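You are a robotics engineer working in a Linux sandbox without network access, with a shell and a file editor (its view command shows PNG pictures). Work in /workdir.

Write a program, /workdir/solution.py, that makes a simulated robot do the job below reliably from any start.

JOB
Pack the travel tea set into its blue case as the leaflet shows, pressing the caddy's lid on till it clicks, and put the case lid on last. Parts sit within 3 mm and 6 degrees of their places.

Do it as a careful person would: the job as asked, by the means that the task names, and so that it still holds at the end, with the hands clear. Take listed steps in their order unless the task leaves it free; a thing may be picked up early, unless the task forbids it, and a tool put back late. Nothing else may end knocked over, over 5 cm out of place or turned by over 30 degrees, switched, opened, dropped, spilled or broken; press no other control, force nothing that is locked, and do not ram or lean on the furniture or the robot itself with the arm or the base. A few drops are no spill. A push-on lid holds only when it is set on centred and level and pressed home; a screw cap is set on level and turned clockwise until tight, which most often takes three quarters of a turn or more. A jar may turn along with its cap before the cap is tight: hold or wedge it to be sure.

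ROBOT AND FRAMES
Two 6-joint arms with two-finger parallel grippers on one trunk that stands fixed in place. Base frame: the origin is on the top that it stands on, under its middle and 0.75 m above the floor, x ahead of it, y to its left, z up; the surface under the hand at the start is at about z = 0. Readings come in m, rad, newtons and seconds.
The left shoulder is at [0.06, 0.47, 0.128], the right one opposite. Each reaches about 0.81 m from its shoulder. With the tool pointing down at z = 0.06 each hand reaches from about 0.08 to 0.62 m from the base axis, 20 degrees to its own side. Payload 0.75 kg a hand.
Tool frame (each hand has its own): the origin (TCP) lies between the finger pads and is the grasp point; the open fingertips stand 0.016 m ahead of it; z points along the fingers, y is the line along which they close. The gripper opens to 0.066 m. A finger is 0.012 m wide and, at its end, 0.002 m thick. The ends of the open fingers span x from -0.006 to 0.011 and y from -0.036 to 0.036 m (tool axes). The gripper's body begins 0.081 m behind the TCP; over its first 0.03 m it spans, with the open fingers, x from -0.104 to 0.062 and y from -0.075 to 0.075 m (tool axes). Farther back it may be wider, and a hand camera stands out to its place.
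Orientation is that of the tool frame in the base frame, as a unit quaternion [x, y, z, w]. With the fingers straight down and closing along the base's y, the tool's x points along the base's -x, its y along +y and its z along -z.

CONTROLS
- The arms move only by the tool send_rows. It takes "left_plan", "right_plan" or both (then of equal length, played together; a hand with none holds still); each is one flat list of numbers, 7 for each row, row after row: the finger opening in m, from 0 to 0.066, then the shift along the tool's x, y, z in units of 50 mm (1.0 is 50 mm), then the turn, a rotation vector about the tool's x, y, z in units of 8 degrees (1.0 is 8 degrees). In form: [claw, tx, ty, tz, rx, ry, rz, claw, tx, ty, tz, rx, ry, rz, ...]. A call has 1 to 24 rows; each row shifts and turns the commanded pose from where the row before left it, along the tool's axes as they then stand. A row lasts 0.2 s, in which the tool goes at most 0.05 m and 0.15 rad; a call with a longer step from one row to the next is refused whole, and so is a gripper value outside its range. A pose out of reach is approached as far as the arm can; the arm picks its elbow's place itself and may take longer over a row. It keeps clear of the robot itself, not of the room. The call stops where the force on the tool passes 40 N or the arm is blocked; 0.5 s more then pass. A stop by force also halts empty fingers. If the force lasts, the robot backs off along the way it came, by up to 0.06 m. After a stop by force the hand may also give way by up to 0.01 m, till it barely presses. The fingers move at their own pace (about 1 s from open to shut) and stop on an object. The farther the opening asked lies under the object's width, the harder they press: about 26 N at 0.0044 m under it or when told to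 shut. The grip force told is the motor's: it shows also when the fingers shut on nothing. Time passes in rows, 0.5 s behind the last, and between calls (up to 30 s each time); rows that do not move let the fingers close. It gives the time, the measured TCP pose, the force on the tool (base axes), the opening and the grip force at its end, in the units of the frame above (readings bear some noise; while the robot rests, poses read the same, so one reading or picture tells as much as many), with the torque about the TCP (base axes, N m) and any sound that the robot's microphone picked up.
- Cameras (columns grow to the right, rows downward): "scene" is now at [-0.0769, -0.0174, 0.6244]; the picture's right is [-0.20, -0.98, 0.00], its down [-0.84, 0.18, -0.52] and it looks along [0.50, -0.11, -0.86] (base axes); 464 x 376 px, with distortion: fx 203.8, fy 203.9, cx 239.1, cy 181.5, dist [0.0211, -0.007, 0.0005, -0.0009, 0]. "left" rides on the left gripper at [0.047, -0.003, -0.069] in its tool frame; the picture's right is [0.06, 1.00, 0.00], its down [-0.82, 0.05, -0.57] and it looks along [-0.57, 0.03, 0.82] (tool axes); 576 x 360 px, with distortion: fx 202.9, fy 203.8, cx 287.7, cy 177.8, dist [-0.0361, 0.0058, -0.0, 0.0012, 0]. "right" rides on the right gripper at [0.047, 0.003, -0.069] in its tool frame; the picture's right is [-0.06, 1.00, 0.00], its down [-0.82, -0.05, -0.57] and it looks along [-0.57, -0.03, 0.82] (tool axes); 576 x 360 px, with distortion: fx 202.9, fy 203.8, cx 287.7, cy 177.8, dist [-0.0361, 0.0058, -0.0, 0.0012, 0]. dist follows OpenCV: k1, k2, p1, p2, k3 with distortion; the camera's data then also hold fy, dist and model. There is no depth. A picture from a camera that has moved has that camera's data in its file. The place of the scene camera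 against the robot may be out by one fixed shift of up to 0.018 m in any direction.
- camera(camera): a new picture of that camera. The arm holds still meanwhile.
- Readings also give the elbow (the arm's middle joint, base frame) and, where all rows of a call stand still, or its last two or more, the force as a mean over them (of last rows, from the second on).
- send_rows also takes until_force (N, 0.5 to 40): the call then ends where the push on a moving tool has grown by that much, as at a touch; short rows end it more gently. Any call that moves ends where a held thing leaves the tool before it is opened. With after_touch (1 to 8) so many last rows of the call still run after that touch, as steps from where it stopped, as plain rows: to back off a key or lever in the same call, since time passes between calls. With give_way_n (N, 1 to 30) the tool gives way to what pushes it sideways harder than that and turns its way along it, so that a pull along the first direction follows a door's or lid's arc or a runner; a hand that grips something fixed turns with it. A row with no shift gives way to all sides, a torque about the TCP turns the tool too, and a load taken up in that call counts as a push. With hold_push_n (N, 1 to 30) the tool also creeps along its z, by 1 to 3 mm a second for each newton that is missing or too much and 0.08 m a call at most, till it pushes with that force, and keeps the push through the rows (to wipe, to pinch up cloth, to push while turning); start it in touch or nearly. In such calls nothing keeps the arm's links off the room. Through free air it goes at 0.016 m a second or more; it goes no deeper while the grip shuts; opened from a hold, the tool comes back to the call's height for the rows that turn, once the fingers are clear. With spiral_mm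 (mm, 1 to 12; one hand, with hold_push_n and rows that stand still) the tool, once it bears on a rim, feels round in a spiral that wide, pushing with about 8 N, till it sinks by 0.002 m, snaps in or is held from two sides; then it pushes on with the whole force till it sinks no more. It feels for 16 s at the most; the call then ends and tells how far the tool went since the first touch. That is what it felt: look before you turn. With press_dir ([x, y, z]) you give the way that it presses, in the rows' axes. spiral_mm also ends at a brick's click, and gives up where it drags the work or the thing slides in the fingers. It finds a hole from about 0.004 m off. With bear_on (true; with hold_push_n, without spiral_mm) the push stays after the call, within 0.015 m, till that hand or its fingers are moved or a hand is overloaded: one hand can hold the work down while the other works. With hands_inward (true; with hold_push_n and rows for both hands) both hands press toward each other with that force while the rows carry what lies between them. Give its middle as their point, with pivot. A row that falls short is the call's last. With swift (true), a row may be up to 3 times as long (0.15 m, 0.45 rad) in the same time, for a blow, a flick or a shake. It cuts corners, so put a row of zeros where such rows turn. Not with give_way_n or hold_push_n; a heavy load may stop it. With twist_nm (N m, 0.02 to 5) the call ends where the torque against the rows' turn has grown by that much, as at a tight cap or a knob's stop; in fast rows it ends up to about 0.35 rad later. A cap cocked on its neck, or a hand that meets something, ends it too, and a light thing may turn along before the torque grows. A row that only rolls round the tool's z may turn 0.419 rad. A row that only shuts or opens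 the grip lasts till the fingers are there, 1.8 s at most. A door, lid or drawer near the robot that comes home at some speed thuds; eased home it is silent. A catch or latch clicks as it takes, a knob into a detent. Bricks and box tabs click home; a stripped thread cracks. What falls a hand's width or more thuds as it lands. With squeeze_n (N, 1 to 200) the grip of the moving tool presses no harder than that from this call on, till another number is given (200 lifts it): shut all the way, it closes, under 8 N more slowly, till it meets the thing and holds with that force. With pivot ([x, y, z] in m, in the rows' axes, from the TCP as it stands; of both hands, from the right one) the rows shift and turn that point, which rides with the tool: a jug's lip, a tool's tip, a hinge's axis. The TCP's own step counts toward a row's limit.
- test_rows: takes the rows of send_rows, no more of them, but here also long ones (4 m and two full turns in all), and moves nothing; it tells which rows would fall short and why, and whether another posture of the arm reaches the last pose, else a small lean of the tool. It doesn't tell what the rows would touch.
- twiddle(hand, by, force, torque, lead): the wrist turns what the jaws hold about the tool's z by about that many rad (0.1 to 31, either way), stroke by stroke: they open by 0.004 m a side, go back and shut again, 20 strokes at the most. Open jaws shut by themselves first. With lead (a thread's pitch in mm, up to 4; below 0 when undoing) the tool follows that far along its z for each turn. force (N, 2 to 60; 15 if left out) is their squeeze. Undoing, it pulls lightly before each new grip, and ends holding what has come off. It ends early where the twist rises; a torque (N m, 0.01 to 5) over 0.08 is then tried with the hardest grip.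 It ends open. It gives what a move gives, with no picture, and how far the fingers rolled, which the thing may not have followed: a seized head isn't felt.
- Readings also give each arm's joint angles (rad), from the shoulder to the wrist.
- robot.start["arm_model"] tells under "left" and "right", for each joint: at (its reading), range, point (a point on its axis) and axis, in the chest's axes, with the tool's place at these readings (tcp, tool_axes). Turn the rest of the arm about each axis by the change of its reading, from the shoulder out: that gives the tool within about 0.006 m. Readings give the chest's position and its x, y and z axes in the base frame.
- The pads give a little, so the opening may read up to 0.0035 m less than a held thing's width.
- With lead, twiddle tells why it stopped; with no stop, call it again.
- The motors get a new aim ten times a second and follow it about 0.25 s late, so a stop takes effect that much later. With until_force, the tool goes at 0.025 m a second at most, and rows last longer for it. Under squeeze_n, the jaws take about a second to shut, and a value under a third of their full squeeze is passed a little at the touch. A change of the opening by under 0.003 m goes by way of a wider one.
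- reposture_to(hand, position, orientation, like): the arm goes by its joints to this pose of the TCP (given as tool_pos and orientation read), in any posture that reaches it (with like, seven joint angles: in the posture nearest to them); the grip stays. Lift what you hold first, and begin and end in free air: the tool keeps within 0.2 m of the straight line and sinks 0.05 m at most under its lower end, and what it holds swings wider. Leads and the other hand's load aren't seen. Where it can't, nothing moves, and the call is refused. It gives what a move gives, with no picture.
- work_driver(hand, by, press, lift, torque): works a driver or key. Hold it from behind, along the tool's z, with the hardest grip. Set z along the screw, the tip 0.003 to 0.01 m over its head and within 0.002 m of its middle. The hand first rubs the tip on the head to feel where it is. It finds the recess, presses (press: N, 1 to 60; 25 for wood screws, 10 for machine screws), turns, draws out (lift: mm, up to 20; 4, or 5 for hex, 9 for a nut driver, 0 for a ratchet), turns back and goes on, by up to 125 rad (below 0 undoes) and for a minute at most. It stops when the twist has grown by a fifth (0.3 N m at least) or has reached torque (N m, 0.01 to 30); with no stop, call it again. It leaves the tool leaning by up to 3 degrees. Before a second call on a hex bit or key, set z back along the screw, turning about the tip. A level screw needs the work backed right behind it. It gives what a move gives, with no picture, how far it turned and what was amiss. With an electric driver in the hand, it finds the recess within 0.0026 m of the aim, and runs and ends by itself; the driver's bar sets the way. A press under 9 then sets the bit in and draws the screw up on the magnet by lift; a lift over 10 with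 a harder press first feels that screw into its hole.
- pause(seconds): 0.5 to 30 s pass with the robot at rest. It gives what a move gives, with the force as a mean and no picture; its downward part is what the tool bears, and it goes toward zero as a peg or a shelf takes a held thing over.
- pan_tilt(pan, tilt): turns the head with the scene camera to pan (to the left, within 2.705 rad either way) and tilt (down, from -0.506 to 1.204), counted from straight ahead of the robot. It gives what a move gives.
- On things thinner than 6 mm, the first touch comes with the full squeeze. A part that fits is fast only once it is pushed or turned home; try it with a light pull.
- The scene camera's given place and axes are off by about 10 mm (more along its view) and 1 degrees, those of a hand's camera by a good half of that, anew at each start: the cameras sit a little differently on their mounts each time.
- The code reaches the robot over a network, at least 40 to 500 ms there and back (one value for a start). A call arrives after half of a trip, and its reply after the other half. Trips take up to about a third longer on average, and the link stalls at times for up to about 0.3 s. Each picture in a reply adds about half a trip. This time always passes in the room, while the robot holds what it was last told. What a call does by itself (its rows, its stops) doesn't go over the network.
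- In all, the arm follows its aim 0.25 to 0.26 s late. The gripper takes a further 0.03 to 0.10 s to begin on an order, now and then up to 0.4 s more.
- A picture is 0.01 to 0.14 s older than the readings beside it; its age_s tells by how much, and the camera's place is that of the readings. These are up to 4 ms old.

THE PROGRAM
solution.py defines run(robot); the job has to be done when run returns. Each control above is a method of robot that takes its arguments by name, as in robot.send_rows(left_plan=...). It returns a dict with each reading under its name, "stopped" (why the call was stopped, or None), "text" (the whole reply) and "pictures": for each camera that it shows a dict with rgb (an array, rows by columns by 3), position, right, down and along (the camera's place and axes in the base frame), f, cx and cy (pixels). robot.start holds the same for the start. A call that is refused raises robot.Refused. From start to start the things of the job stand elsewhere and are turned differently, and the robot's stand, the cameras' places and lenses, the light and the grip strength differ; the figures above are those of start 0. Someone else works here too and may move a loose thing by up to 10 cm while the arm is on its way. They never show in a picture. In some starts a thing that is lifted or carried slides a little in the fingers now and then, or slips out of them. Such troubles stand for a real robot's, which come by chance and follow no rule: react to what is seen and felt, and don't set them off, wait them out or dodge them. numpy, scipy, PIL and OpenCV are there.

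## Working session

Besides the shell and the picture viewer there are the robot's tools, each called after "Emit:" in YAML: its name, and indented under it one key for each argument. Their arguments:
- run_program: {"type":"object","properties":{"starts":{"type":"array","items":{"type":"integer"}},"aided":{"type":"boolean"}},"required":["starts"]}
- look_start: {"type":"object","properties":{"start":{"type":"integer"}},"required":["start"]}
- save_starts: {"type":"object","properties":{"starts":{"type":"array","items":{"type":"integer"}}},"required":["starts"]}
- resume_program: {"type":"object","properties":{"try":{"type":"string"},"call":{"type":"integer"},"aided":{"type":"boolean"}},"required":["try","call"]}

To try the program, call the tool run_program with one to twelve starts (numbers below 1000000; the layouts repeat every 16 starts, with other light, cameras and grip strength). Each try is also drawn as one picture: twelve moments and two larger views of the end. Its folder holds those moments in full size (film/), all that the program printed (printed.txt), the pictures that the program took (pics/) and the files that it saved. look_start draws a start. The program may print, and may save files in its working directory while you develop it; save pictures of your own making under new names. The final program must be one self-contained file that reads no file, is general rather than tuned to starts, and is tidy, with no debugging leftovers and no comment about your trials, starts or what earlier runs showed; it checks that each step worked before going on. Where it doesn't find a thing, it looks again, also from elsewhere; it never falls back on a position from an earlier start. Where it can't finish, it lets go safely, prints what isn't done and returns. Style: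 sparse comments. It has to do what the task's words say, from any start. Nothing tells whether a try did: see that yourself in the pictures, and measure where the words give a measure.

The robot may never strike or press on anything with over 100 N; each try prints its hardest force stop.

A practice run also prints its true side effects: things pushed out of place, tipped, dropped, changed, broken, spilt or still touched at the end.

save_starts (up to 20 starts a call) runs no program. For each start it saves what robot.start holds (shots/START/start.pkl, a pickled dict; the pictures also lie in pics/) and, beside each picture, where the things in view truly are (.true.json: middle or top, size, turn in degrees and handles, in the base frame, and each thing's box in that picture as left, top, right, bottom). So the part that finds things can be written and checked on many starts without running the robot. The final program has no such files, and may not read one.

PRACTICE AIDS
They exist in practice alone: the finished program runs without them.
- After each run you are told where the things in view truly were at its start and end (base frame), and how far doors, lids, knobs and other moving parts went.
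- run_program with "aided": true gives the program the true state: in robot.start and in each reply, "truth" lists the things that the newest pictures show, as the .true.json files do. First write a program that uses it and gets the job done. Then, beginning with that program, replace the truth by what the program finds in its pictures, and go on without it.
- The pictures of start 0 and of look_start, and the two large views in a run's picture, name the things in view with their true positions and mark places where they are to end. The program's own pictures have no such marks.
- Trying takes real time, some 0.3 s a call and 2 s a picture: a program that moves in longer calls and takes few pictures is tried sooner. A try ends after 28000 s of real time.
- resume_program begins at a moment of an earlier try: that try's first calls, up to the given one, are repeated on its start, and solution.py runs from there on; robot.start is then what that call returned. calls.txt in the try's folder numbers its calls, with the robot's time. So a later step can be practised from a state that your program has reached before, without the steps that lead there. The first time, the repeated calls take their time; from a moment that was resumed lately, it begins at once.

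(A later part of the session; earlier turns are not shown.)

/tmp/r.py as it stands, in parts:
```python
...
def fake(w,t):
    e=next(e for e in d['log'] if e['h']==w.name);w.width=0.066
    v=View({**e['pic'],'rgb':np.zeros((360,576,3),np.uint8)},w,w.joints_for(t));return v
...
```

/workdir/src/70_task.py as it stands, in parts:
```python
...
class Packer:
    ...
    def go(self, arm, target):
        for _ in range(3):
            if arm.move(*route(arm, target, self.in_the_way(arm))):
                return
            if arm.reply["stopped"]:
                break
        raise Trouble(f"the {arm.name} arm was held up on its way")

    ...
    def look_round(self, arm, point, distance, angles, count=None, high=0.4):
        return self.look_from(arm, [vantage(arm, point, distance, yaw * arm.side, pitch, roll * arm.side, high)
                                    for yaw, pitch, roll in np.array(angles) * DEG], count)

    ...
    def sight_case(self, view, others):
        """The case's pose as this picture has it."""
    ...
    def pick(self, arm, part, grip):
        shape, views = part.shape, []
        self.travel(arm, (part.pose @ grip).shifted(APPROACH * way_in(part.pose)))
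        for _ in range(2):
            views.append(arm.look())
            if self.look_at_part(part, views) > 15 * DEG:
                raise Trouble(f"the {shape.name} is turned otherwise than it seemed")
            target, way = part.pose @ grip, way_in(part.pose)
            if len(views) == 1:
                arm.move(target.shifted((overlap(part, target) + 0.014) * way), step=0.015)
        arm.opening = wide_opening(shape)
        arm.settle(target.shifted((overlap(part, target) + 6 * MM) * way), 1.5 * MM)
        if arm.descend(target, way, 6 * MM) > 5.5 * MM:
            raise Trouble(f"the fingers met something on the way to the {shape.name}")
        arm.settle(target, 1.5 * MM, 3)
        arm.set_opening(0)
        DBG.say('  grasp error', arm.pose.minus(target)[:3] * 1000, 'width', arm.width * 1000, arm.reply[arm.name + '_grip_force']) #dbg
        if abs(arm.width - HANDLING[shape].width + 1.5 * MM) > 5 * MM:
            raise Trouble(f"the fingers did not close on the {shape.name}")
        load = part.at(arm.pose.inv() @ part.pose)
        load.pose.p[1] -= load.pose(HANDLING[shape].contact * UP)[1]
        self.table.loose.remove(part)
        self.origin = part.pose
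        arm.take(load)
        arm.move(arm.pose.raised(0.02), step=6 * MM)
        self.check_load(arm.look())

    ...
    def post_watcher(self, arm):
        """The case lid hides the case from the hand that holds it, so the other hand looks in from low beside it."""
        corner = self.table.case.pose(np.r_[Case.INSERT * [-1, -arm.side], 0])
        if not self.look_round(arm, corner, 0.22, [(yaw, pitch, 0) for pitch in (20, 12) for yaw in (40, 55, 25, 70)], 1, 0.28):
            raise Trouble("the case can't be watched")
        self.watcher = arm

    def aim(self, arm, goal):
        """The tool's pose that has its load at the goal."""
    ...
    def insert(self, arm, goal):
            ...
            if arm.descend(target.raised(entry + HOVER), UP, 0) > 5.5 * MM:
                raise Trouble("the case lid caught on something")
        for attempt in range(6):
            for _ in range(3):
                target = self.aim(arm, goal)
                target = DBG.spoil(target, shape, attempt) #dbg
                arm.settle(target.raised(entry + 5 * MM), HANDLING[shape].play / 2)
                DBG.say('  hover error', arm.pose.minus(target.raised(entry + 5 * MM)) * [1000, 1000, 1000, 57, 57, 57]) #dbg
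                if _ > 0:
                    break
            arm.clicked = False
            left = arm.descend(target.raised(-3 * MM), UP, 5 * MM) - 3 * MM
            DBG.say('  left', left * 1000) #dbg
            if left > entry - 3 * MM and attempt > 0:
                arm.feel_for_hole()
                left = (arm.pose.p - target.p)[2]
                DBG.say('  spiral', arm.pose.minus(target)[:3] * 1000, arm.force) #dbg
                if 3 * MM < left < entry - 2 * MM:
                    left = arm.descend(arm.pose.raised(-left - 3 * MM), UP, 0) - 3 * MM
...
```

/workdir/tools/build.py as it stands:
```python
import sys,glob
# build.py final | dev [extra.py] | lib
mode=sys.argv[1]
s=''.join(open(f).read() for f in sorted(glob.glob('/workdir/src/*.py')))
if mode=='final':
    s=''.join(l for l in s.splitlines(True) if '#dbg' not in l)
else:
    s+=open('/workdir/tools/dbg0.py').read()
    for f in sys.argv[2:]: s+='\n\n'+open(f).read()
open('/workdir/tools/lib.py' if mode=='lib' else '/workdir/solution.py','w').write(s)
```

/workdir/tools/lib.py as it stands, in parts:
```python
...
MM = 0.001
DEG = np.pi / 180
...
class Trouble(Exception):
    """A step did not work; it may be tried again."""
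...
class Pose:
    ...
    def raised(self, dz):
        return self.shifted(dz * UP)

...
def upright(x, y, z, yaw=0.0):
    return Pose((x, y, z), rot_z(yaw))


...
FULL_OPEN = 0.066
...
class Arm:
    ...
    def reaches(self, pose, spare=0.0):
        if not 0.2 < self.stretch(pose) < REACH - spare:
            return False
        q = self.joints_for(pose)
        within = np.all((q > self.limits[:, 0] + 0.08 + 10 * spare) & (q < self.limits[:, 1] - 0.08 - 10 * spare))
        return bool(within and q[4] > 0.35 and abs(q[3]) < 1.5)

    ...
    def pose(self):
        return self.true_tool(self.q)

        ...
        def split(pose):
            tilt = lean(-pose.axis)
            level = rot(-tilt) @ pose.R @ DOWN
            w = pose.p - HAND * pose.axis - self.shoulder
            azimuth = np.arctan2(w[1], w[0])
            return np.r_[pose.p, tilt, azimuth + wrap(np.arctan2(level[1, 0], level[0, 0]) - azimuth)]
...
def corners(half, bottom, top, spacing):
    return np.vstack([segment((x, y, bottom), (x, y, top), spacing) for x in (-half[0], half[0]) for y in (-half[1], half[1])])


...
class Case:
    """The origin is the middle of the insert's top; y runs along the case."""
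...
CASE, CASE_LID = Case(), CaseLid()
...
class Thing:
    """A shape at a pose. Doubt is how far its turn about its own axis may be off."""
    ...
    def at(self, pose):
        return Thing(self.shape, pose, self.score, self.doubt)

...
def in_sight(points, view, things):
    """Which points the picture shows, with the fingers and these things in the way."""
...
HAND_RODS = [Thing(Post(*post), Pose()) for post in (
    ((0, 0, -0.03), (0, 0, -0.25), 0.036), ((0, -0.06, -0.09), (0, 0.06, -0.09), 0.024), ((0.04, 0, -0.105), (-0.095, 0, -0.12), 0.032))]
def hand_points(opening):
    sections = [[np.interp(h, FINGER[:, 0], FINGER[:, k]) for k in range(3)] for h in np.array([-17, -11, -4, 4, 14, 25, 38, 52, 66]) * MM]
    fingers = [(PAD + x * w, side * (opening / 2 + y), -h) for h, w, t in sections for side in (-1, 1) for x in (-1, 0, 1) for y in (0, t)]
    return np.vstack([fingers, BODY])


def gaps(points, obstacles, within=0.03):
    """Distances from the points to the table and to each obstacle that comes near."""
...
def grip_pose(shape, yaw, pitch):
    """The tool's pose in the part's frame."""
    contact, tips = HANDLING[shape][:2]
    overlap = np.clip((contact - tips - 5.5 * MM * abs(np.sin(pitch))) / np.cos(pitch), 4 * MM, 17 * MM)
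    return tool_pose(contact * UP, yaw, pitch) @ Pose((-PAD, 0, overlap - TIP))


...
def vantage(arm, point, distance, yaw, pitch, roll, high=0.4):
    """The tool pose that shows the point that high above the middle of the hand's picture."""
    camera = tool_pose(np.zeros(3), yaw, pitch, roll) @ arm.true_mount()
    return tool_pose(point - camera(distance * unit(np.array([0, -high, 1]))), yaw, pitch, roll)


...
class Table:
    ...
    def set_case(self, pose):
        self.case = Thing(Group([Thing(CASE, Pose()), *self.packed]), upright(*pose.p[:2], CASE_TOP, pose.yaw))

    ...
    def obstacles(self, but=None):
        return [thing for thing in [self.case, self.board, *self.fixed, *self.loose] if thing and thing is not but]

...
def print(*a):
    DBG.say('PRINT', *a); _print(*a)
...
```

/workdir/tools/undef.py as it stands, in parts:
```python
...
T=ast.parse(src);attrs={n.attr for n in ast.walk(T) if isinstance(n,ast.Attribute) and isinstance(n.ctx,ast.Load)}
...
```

View /workdir/v/a.png

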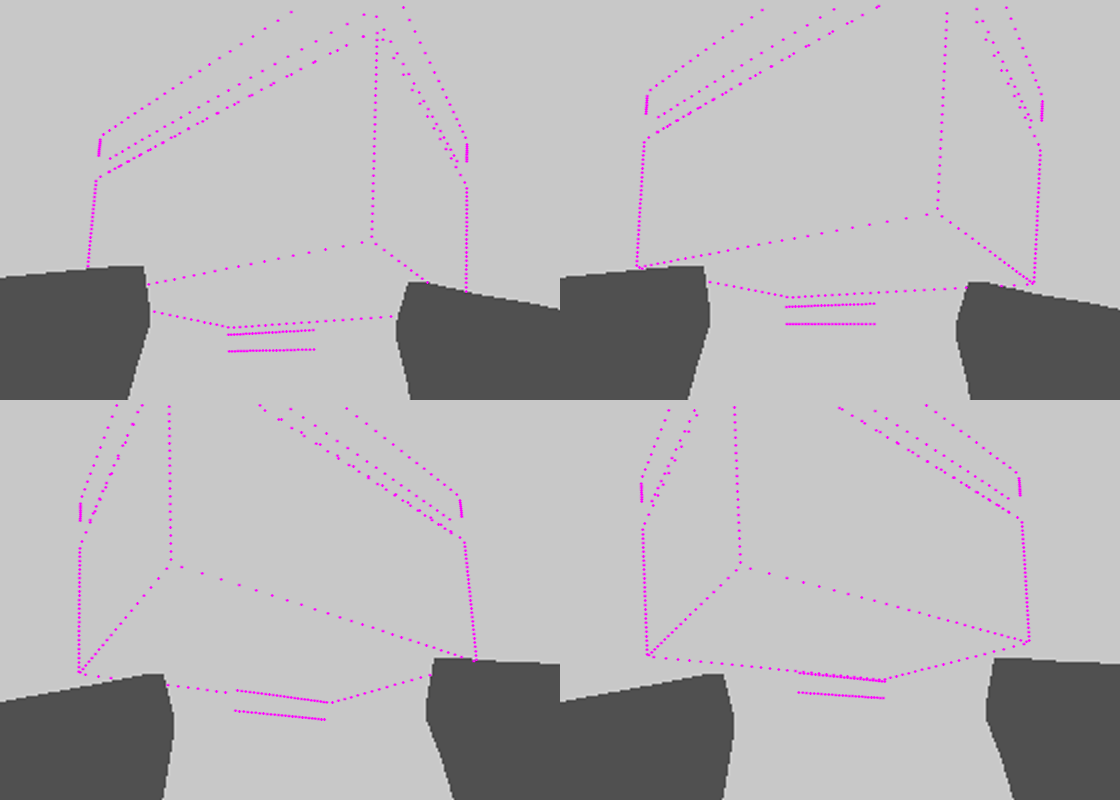

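```bash
cd /workdir && python3 - <<'E'
def sub(f,a,b,n=1):
    s=open(f).read();assert s.count(a)>=1,(f,a);open(f,'w').write(s.replace(a,b) if n==0 else s.replace(a,b,n))
f='src/70_task.py'
sub(f,"""        corner = self.table.case.pose(np.r_[Case.INSERT * [-1, -arm.side], 0])
        if not self.look_round(arm, corner, 0.22, [(yaw, pitch, 0) for pitch in (20, 12) for yaw in (40, 55, 25, 70)], 1, 0.28):
            raise Trouble("the case can't be watched")
""","""        angles = [(yaw, pitch, 0) for pitch in (48, 40) for yaw in (42, 36, 50, 30)]
        views = self.look_round(arm, self.table.case.pose.p, 0.32, angles, 1, 0.32)
        if not views:
            raise Trouble("the case can't be watched")
        self.table.set_case(self.sight_case(views[0], []))
""")
sub(f,"""            for _ in range(3):
                target = self.aim(arm, goal)""","""            for _ in range(2):
                target = self.aim(arm, goal)""")
sub(f,"""                if _ > 0:
                    break
""","")
E
cat > /tmp/r2.py <<'E'
exec(open('/tmp/r.py').read().split('rows={}')[0])
for y0 in (-0.09,-0.04,0.01):
  T.set_case(upright(0.35,y0,0));lid=Thing(CASE_LID,T.case.pose.raised(0.005));lid2=lid.at(lid.pose.raised(0.085))
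  hands=[l.pose@grip_pose(CASE_LID,a*DEG,p*DEG) for l in (lid,lid2) for a in (90,-90) for p in (-18,0)]
  obs=T.obstacles()+[lid,lid2]+[r.at(h) for r in HAND_RODS for h in hands]
  for w in (L,R):
    out=[]
    for yaw in (42,36,50,30):
        t=vantage(w,T.case.pose.p,0.32,yaw*DEG*w.side,48*DEG,0,0.32);v=fake(w,t)
        a=in_sight(lid.pose(corners(Case.BASE,0,0.086,0.003)[:,:3]),v,[lid]).reshape(4,-1).mean(1);b=in_sight(T.case.pose(corners(Case.BASE,-.026,-.012,0.0015)[:,:3]),v,[lid,Thing(CASE,T.case.pose)]).reshape(4,-1).mean(1)
        out.append('%s g%3.0f %.1f %.1f'%('Y' if w.reaches(t,-MM) else 'n',1000*gaps(t(hand_points(FULL_OPEN)),obs,0.06).min(),np.sort(a)[1],np.sort(b)[1]))
    print(y0,w.name,' | '.join(out))
E
python3 /tmp/r2.py; python3 tools/build.py dev; python3 tools/undef.py
```

```text
-0.09 left Y g 66 0.3 1.0 | Y g 59 0.4 1.0 | Y g 65 0.2 1.0 | Y g 46 0.3 1.0
-0.09 right Y g 66 0.2 1.0 | Y g 73 0.3 1.0 | Y g 64 0.2 1.0 | Y g 82 0.3 1.0
-0.04 left Y g 66 0.3 1.0 | Y g 71 0.4 1.0 | Y g 65 0.2 1.0 | Y g 57 0.3 1.0
-0.04 right Y g 66 0.2 1.0 | Y g 73 0.3 1.0 | Y g 64 0.2 1.0 | Y g 82 0.3 1.0
0.01 left Y g 66 0.3 1.0 | Y g 71 0.4 1.0 | Y g 65 0.2 1.0 | Y g 79 0.3 1.0
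0.01 right Y g 66 0.2 1.0 | Y g 73 0.3 1.0 | Y g 64 0.2 1.0 | Y g 69 0.3 1.0
unused globals ['Handling', 'Post', '_']
unused methods ['restore']
unknown attrs set()
```

```bash
cd /workdir && ls && wc -l src/*.py solution.py && ls runs | tail -20
```

```text
pics
runs
shots
solution.py
src
start0
tools
v
   187 src/10_geom.py
   229 src/20_arm.py
   237 src/30_shapes.py
    86 src/40_vision.py
   189 src/45_search.py
    82 src/50_calib.py
   143 src/60_plan.py
   135 src/65_table.py
   426 src/70_task.py
  1772 solution.py
  3486 total
009_start139
009_start156
009_start16
009_start173
009_start190
009_start207
009_start36
009_start53
009_start71
009_start88
010_start0
011_start0
012_start1
012_start2
012_start3
012_start4
012_start5
012_start8
013_start2
014_start2
```

```bash
cd /workdir && cat src/70_task.py
```

```text
# ---------------------------------------------------------------- the job

# x, y, z, yaw and pitch of the tool for pictures that cover each arm's side of the table
SURVEY = {"right": [(0.32, -0.09, 0.24, 50, -5), (0.17, -0.08, 0.27, 10, -15), (0.28, -0.36, 0.3, 0, -15), (0.35, -0.23, 0.29, 80, -15)],
          "left": [(0.36, 0.33, 0.27, 0, -15), (0.17, 0.27, 0.27, -10, -15), (0.13, 0.08, 0.27, -80, -15), (0.31, 0.14, 0.25, -45, -10)]}
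ROUND_THE_CASE = [(55, 5, 0), (130, 0, -15), (-20, 10, 15)]
STEADY = (2 * MM, 2 * MM, 2 * MM, 0.012, 0.012, 0.02)
NEARBY = (3 * MM, 3 * MM, 3 * MM, 0.07, 0.07, 0.07)
CLOSE, WIDE = (5, 3, 2, 1.5, 1.5), (12, 8, 5, 3, 2, 1.5, 1.5)
CERTAIN = 10 * DEG
TRIES = 10


def refined(thing, views, others):
    """The thing, turned anew where these views show its spout or label well."""
    turned = thing if lying(thing) else oriented(thing, views, others)
    return turned if turned.doubt < CERTAIN else thing


def measure(guesses, view, others, spread=NEARBY):
    """The best fit to one picture from these guesses."""
    fits = [fit(guess, [view], others, spread, reaches, play=0.01) for guess in guesses for reaches in (CLOSE, WIDE)]
    return max(fits, key=lambda thing: thing.score)


class Packer:
    def __init__(self, robot):
        self.arms = [Arm(robot, "right"), Arm(robot, "left")]
        self.table = Table(self.arms)
        self.active, self.watcher = self.arms[0], None
        self.origin = None
        self.case_lost = False

    def other(self, arm):
        return self.arms[1 - self.arms.index(arm)]

    def nearest(self, point):
        return min(self.arms, key=lambda arm: norm(arm.shoulder - point))

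    # ---- moving and looking

    def in_the_way(self, arm):
        other = self.other(arm)
        return self.table.obstacles() + [part.at(other.pose @ part.pose) for part in [other.load, *HAND_RODS] if part]

    def go(self, arm, target):
        for _ in range(3):
            if arm.move(*route(arm, target, self.in_the_way(arm))):
                return
            if arm.reply["stopped"]:
                break
        raise Trouble(f"the {arm.name} arm was held up on its way")

    def park(self, arm):
        target = tool_pose((0.22, -0.4 * arm.side, 0.28), 0.4 * arm.side)
        if norm(arm.pose.p - target.p) > 0.03 and not arm.load and arm is not self.watcher:
            self.go(arm, target)

    def travel(self, arm, target):
        self.park(self.other(arm))
        self.active = arm
        self.go(arm, target)

    def look_from(self, arm, poses, count=None):
        """Pictures from those of these poses that the arm can get to."""
        views = []
        self.park(self.other(arm))
        for pose in map(arm.eased, poses):
            if len(views) != count and arm.reaches(pose, -MM) and gaps(pose(hand_points(FULL_OPEN)), self.in_the_way(arm)).min() > 0.022:
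                try:
                    self.travel(arm, pose)
                except Trouble as trouble:
                    print(trouble)
                views.append(arm.look())
        return views

    def look_round(self, arm, point, distance, angles, count=None, high=0.4):
        return self.look_from(arm, [vantage(arm, point, distance, yaw * arm.side, pitch, roll * arm.side, high)
                                    for yaw, pitch, roll in np.array(angles) * DEG], count)

    def survey(self, arm, shift=0.0):
        return self.look_from(arm, [tool_pose((x - shift, y, z + shift), yaw * DEG + 12 * shift * arm.side, pitch * DEG)
                                    for x, y, z, yaw, pitch in SURVEY[arm.name]])

    # ---- finding things

    def explore(self):
        table, views = self.table, []
        for arm in self.arms:
            guess = table.case and table.case.pose
            for shift in (0.0, 0.04, 0.02):
                views += self.survey(arm, shift)
                guess = guess or first_sight_of_case(views)
                if guess:
                    break
            else:
                raise Trouble("the case is not to be seen")
            table.set_case(calibrate_on(views, guess))
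            table.loose = search([CASE_LID], views, [table.case], table.places()[::5])
            views += self.look_round(arm, table.case.pose.p, 0.21, ROUND_THE_CASE)
        table.set_case(calibrate_on(views, table.case.pose))
        x, y, _ = table.case.pose.p
        table.board = find_flat(Thing(BOARD, upright(x, y, BOARD_TOP)), views, table.screens())
        table.fixed.append(find_flat(Thing(LEAFLET, Pose((x + 0.2, y, 0.138), rot_y(-60 * DEG))), views, table.screens()))
        places = table.places()
        table.discover(ORDER[:-1], views, places[places[:, 2] == 0])
        DBG.world(self) #dbg

    def hunt_case(self):
        for arm in self.arms:
            views = self.look_round(arm, self.table.case.pose.p, 0.32, ROUND_THE_CASE, 2)
            case = find_flat(self.table.case, views, self.table.screens(self.table.case), 32)
            if case.score > 0.33:
                self.table.set_case(case.pose)
                self.case_lost = False
                return
        raise Trouble("the case is not to be found")

    def hunt(self, shape):
        """Looks for a lost part: first in the case and about the hand that lost it, then all over."""
        table, arm, near = self.table, self.active, self.active.pose.p * [1, 1, 0]
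        views = self.look_round(arm, near, 0.28, [(20, -10, 0), (100, -10, 0), (-50, -10, 0)])
        for attempt in range(3):
            for slot in table.slots(shape):
                part = Thing(shape, table.case.pose @ slot)
                for view in best_views(part, views, table.screens(), 1):
                    if colour_match(part, [view], table.screens())[0] > 0.5 and self.inspect(part, view, 0.4):
                        return
            if table.discover([shape], views, table.places(near, 0.16) if attempt == 0 else table.places()):
                return
            if attempt < 2:
                views += self.survey(self.other(arm), 0.04 * attempt) + self.survey(arm, 0.04 * attempt)
        if not any(thing.shape is shape for thing in table.loose):
            raise Trouble(f"the {shape.name} is not to be found")

    def look_at_part(self, part, views):
        """Measures a loose part anew and gives by how much its turn changed. If it has moved, it is looked for nearby."""
        table, others = self.table, self.table.screens(part)
        seen = judge(fit(part, views, others, (4 * MM, 4 * MM, 3 * MM, 0.1, 0.1, 0.1)), views[-1:], others)
        if seen.score < 0.42 and part.shape is not CASE_LID:
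            afresh = identify(part.shape, part.pose(2 * part.shape.middle) * [1, 1, 0], views[-1:], others)
            if afresh.score > seen.score + 0.05 and not lying(afresh):
                seen = spun(afresh, part.pose.yaw - afresh.pose.yaw)
                seen.doubt = part.doubt
        DBG.seen(views[-1].arm, 'look', part, seen, views[-1], others) #dbg
        if seen.score < SURE + 0.03 or norm(seen.middle - part.middle) > 8 * MM:
            table.loose.remove(part)
            table.discover([part.shape], views[-1:], table.places(part.middle, 0.13))
            raise Trouble(f"the {part.shape.name} is not where it was")
        seen = table.levelled(refined(seen, views, others))
        turn = norm(seen.pose.minus(part.pose)[3:])
        part.pose, part.doubt = seen.pose, seen.doubt
        return turn

    def study(self, part):
        """Looks closely from several sides till the spout or the label has been seen."""
        arm, views = self.nearest(part.middle), []
        for turn in (180, 60, 300):
            if part.doubt < CERTAIN or lying(part):
                return
            sides = [tool_pose(part.middle + rise * UP, part.pose.yaw + (turn + off) * DEG) for rise in (0.1, 0.15) for off in (0, 30, -30)]
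            views += self.look_from(arm, sides, 1)
            if views:
                self.look_at_part(part, views)

    def sight_case(self, view, others):
        """The case's pose as this picture has it."""
        case, others = self.table.case, others + self.table.screens(self.table.case)
        seen = fit(case, [view], others, STEADY, CLOSE, play=0.01)
        if seen.score < 0.4:
            again = measure([case], view, others, (8 * MM, 8 * MM, 2 * MM, 0.012, 0.012, 0.06))
            seen = again if again.score > seen.score + 0.05 else seen
        DBG.seen(view.arm, 'case', case, seen, view, others) #dbg
        if seen.score < 0.22:
            self.case_lost = True
            raise Trouble("the case is not where it was")
        if norm(seen.pose(CASE.hull) - case.hull, axis=1).max() > 4 * MM:
            self.table.set_case(seen.pose)
        return seen.pose

    # ---- picking up

    def pick(self, arm, part, grip):
        shape, views = part.shape, []
        self.travel(arm, (part.pose @ grip).shifted(APPROACH * way_in(part.pose)))
        for _ in range(2):
            views.append(arm.look())
            if self.look_at_part(part, views) > 15 * DEG:
                raise Trouble(f"the {shape.name} is turned otherwise than it seemed")
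            target, way = part.pose @ grip, way_in(part.pose)
            if len(views) == 1:
                arm.move(target.shifted((overlap(part, target) + 0.014) * way), step=0.015)
        arm.opening = wide_opening(shape)
        arm.settle(target.shifted((overlap(part, target) + 6 * MM) * way), 1.5 * MM)
        if arm.descend(target, way, 6 * MM) > 5.5 * MM:
            raise Trouble(f"the fingers met something on the way to the {shape.name}")
        arm.settle(target, 1.5 * MM, 3)
        arm.set_opening(0)
        DBG.say('  grasp error', arm.pose.minus(target)[:3] * 1000, 'width', arm.width * 1000, arm.reply[arm.name + '_grip_force']) #dbg
        if abs(arm.width - HANDLING[shape].width + 1.5 * MM) > 5 * MM:
            raise Trouble(f"the fingers did not close on the {shape.name}")
        load = part.at(arm.pose.inv() @ part.pose)
        load.pose.p[1] -= load.pose(HANDLING[shape].contact * UP)[1]
        self.table.loose.remove(part)
        self.origin = part.pose
        arm.take(load)
        arm.move(arm.pose.raised(0.02), step=6 * MM)
        self.check_load(arm.look())

    def check_load(self, view):
        """Measures how the part sits in the fingers."""
        load = view.arm.load
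        held = load.at(view.tool @ load.pose)
        seen = measure([held], view, ())
        if seen.score < 0.45 or norm(seen.middle - held.middle) > 3 * MM:
            seen = measure([seen, *slides(held, view.tool)], view, ())
        seen = refined(seen, [view], ())
        DBG.seen(view.arm, 'hand', held, seen, view, ()) #dbg
        if seen.score < 0.2:
            return held
        load.pose = view.tool.inv() @ seen.pose
        return seen

    # ---- setting down

    def let_go(self, arm):
        """Opens the fingers and lifts them clear. Gives the part as it was left."""
        part = arm.load.at(arm.pose @ arm.load.pose)
        arm.load = None
        arm.set_opening(slack_opening(part.shape))
        arm.move(arm.pose.raised(max(overlap(part, arm.pose), 0.012) + 0.012), step=6 * MM)
        arm.opening = FULL_OPEN
        arm.move(arm.pose.raised(0.025))
        return part

    def put_down(self, arm, goal):
        self.travel(arm, goal.raised(0.02) @ arm.load.pose.inv())
        self.check_load(arm.look())
        target = goal @ arm.load.pose.inv()
        arm.settle(target.raised(8 * MM), 2 * MM)
        arm.descend(target.raised(-5 * MM), UP, 6 * MM)
        self.table.loose.append(self.table.levelled(self.let_go(arm)))

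    def post_watcher(self, arm):
        """The case lid hides the case from the hand that holds it, so the other hand looks in from low beside it."""
        angles = [(yaw, pitch, 0) for pitch in (48, 40) for yaw in (42, 36, 50, 30)]
        views = self.look_round(arm, self.table.case.pose.p, 0.32, angles, 1, 0.32)
        if not views:
            raise Trouble("the case can't be watched")
        self.table.set_case(self.sight_case(views[0], []))
        self.watcher = arm

    def aim(self, arm, goal):
        """The tool's pose that has its load at the goal."""
        view = arm.look()
        seen = self.check_load(view)
        if self.watcher:
            view = self.watcher.look()
            before, seen = seen, measure([seen], view, [self.table.case], STEADY)
            DBG.seen(view.arm, 'watch', before, seen, view, [self.table.case]) #dbg
        return self.sight_case(view, [seen]) @ goal @ seen.pose.inv() @ arm.pose

    def insert(self, arm, goal):
        shape = arm.load.shape
        entry = HANDLING[shape].entry
        self.travel(arm, (self.table.case.pose @ goal).raised(entry + clearance(shape)) @ arm.load.pose.inv())
        if shape is CASE_LID:
            target = self.aim(arm, goal)
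            arm.settle(target.raised(entry + clearance(shape) - 5 * MM), 2 * MM)
            if arm.descend(target.raised(entry + HOVER), UP, 0) > 5.5 * MM:
                raise Trouble("the case lid caught on something")
        for attempt in range(6):
            for _ in range(2):
                target = self.aim(arm, goal)
                target = DBG.spoil(target, shape, attempt) #dbg
                arm.settle(target.raised(entry + 5 * MM), HANDLING[shape].play / 2)
                DBG.say('  hover error', arm.pose.minus(target.raised(entry + 5 * MM)) * [1000, 1000, 1000, 57, 57, 57]) #dbg
            arm.clicked = False
            left = arm.descend(target.raised(-3 * MM), UP, 5 * MM) - 3 * MM
            DBG.say('  left', left * 1000) #dbg
            if left > entry - 3 * MM and attempt > 0:
                arm.feel_for_hole()
                left = (arm.pose.p - target.p)[2]
                DBG.say('  spiral', arm.pose.minus(target)[:3] * 1000, arm.force) #dbg
                if 3 * MM < left < entry - 2 * MM:
                    left = arm.descend(arm.pose.raised(-left - 3 * MM), UP, 0) - 3 * MM
            if shape is CADDY_LID and left < entry - 2 * MM:
                arm.press(12 * MM)
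                return self.let_go(arm)
            if left < 3 * MM or arm.clicked and shape is CADDY_LID:
                return self.let_go(arm)
            arm.move(target.raised(entry + HOVER), step=5 * MM)
        raise Trouble(f"the {shape.name} does not go in")

    def press_home(self, arm, lid):
        """Presses on the middle of the caddy's lid with the shut fingertips."""
        touch = Pose(lid.pose(CADDY_LID.height * UP), arm.pose.R) @ Pose((-PAD, 0, -TIP))
        arm.set_opening(0)
        arm.settle(touch.raised(6 * MM), 1.5 * MM)
        arm.move(touch, step=3 * MM, touching=True)
        arm.press(36 * MM)
        arm.move(touch.raised(0.04), step=8 * MM)
        arm.set_opening(FULL_OPEN)

    def locate(self, part, view):
        """Measures a part at the case against it. Gives the part, the case's pose and how far the part is off the nearest slot."""
        table, shape = self.table, part.shape
        slot = min(table.slots(shape), key=lambda s: norm((table.case.pose @ s).p - part.pose.p))
        seated = part.at(upright(*(table.case.pose @ slot).p, part.pose.yaw))
        seen = refined(measure([part, seated], view, table.screens()), [view], table.screens())
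        DBG.seen(view.arm, 'set', part, seen, view, table.screens()) #dbg
        case = self.sight_case(view, [seen])
        table.set_case(case)
        return seen.at(case.inv() @ seen.pose), slot

    def inspect(self, part, view, sure=SURE):
        """Looks whether the part sits in one of its slots; if so it counts as packed."""
        table, shape = self.table, part.shape
        local, slot = self.locate(part, view)
        part.pose, part.doubt = table.case.pose @ local.pose, local.doubt
        offset = local.middle - slot(shape.middle)
        turn = abs(wrap(local.pose.yaw - slot.yaw)) if shape in (TEAPOT, CADDY) else 0
        DBG.say('  seated', offset * 1000, local.pose.tilt / DEG, turn / DEG) #dbg
        if shape is CADDY_LID:
            if not view.arm.clicked and local.score > sure and norm(offset[:2]) < 3 * MM and offset[2] < 8 * MM and local.pose.tilt < 9 * DEG:
                self.press_home(view.arm, part)
            seated = view.arm.clicked and norm(offset[:2]) < 8 * MM
        else:
            seated = local.score > sure and norm(offset[:2]) < 3 * MM and abs(offset[2]) < 3 * MM and local.pose.tilt < 5.5 * DEG and turn < 4 * DEG
        if seated:
            table.packed.append(part.at(upright(*local.pose(2 * shape.middle)[:2], slot.p[2], local.pose.yaw)))
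            table.set_case(table.case.pose)
        return seated

    def audit(self):
        """Looks the packed parts over; one that is no longer in its place has to be done again."""
        table = self.table
        views = self.look_round(self.active, table.case.pose.p, 0.24, ROUND_THE_CASE, 1)
        for view in views:
            case = self.sight_case(view, [])
            placed = pieces([table.case.at(case)])
            for part, there in zip(list(table.packed), placed[1:]):
                others = [thing for thing in placed if thing is not there]
                seen = fit(there, [view], others, STEADY, (2, 1.5, 1.5), play=0.01)
                DBG.say('  audit', part.shape.name, seen.score, seen.support, len(outline(there, view, others)[0]), colour_match(there, [view], others)[0], (seen.middle - there.middle) * 1000) #dbg

    # ---- the steps

    def recover(self):
        """Puts back what is held and brings the open hands up."""
        self.watcher = None
        for arm in self.arms:
            arm.relax()
            if arm.load:
                self.put_down(arm, self.origin)
            if arm.opening < arm.width - 2 * MM:
                arm.set_opening(arm.width + 0.01)
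            if arm.opening < FULL_OPEN:
                arm.move(arm.pose.raised(0.06), step=0.01)
                arm.set_opening(FULL_OPEN)

    def pack(self, shape):
        table = self.table
        if self.case_lost:
            self.hunt_case()
        if shape in table.missing():
            self.hunt(shape)
        if not any(thing.shape is shape for thing in table.loose):
            return
        if shape is CASE_LID:
            self.audit()
        part = table.choose(shape)
        self.study(part)
        plan = table.plan(part)
        DBG.plan(table, part, plan) #dbg
        arm = plan.arm
        arm.tried += [part.pose @ plan.grip] + ([table.case.pose @ plan.goal @ plan.grip] if plan.direct else [])
        if shape is CASE_LID:
            self.post_watcher(self.other(arm))
        self.pick(arm, part, plan.grip)
        if not plan.direct:
            return self.put_down(arm, plan.goal)
        part = self.insert(arm, plan.goal)
        if not self.inspect(part, (self.watcher or arm).look()):
            table.loose.append(table.levelled(part))
            raise Trouble(f"the {shape.name} does not sit right")
        for arm in self.arms:
            arm.tried = []

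    def work(self):
        tries = {}
        while self.table.to_do():
            shape, left = self.table.to_do()[0], len(self.table.to_do())
            tries[left] = tries.get(left, 0) + 1
            if tries[left] > TRIES:
                return
            try:
                self.recover()
                DBG.checkpoint(self) #dbg
                self.pack(shape)
            except Trouble as trouble:
                print(trouble)

    def finish(self):
        for _ in range(3):
            try:
                self.recover()
                for arm in (self.active, self.other(self.active)):
                    self.park(arm)
                return
            except Trouble as trouble:
                print(trouble)


def run(robot):
    packer = Packer(robot)
    try:
        packer.explore()
        packer.work()
    except Trouble as trouble:
        print(trouble)
    packer.finish()
    left = [shape.name for shape in packer.table.to_do()]
    print("Not packed: " + ", ".join(left) if left else "The tea set is packed.")
```

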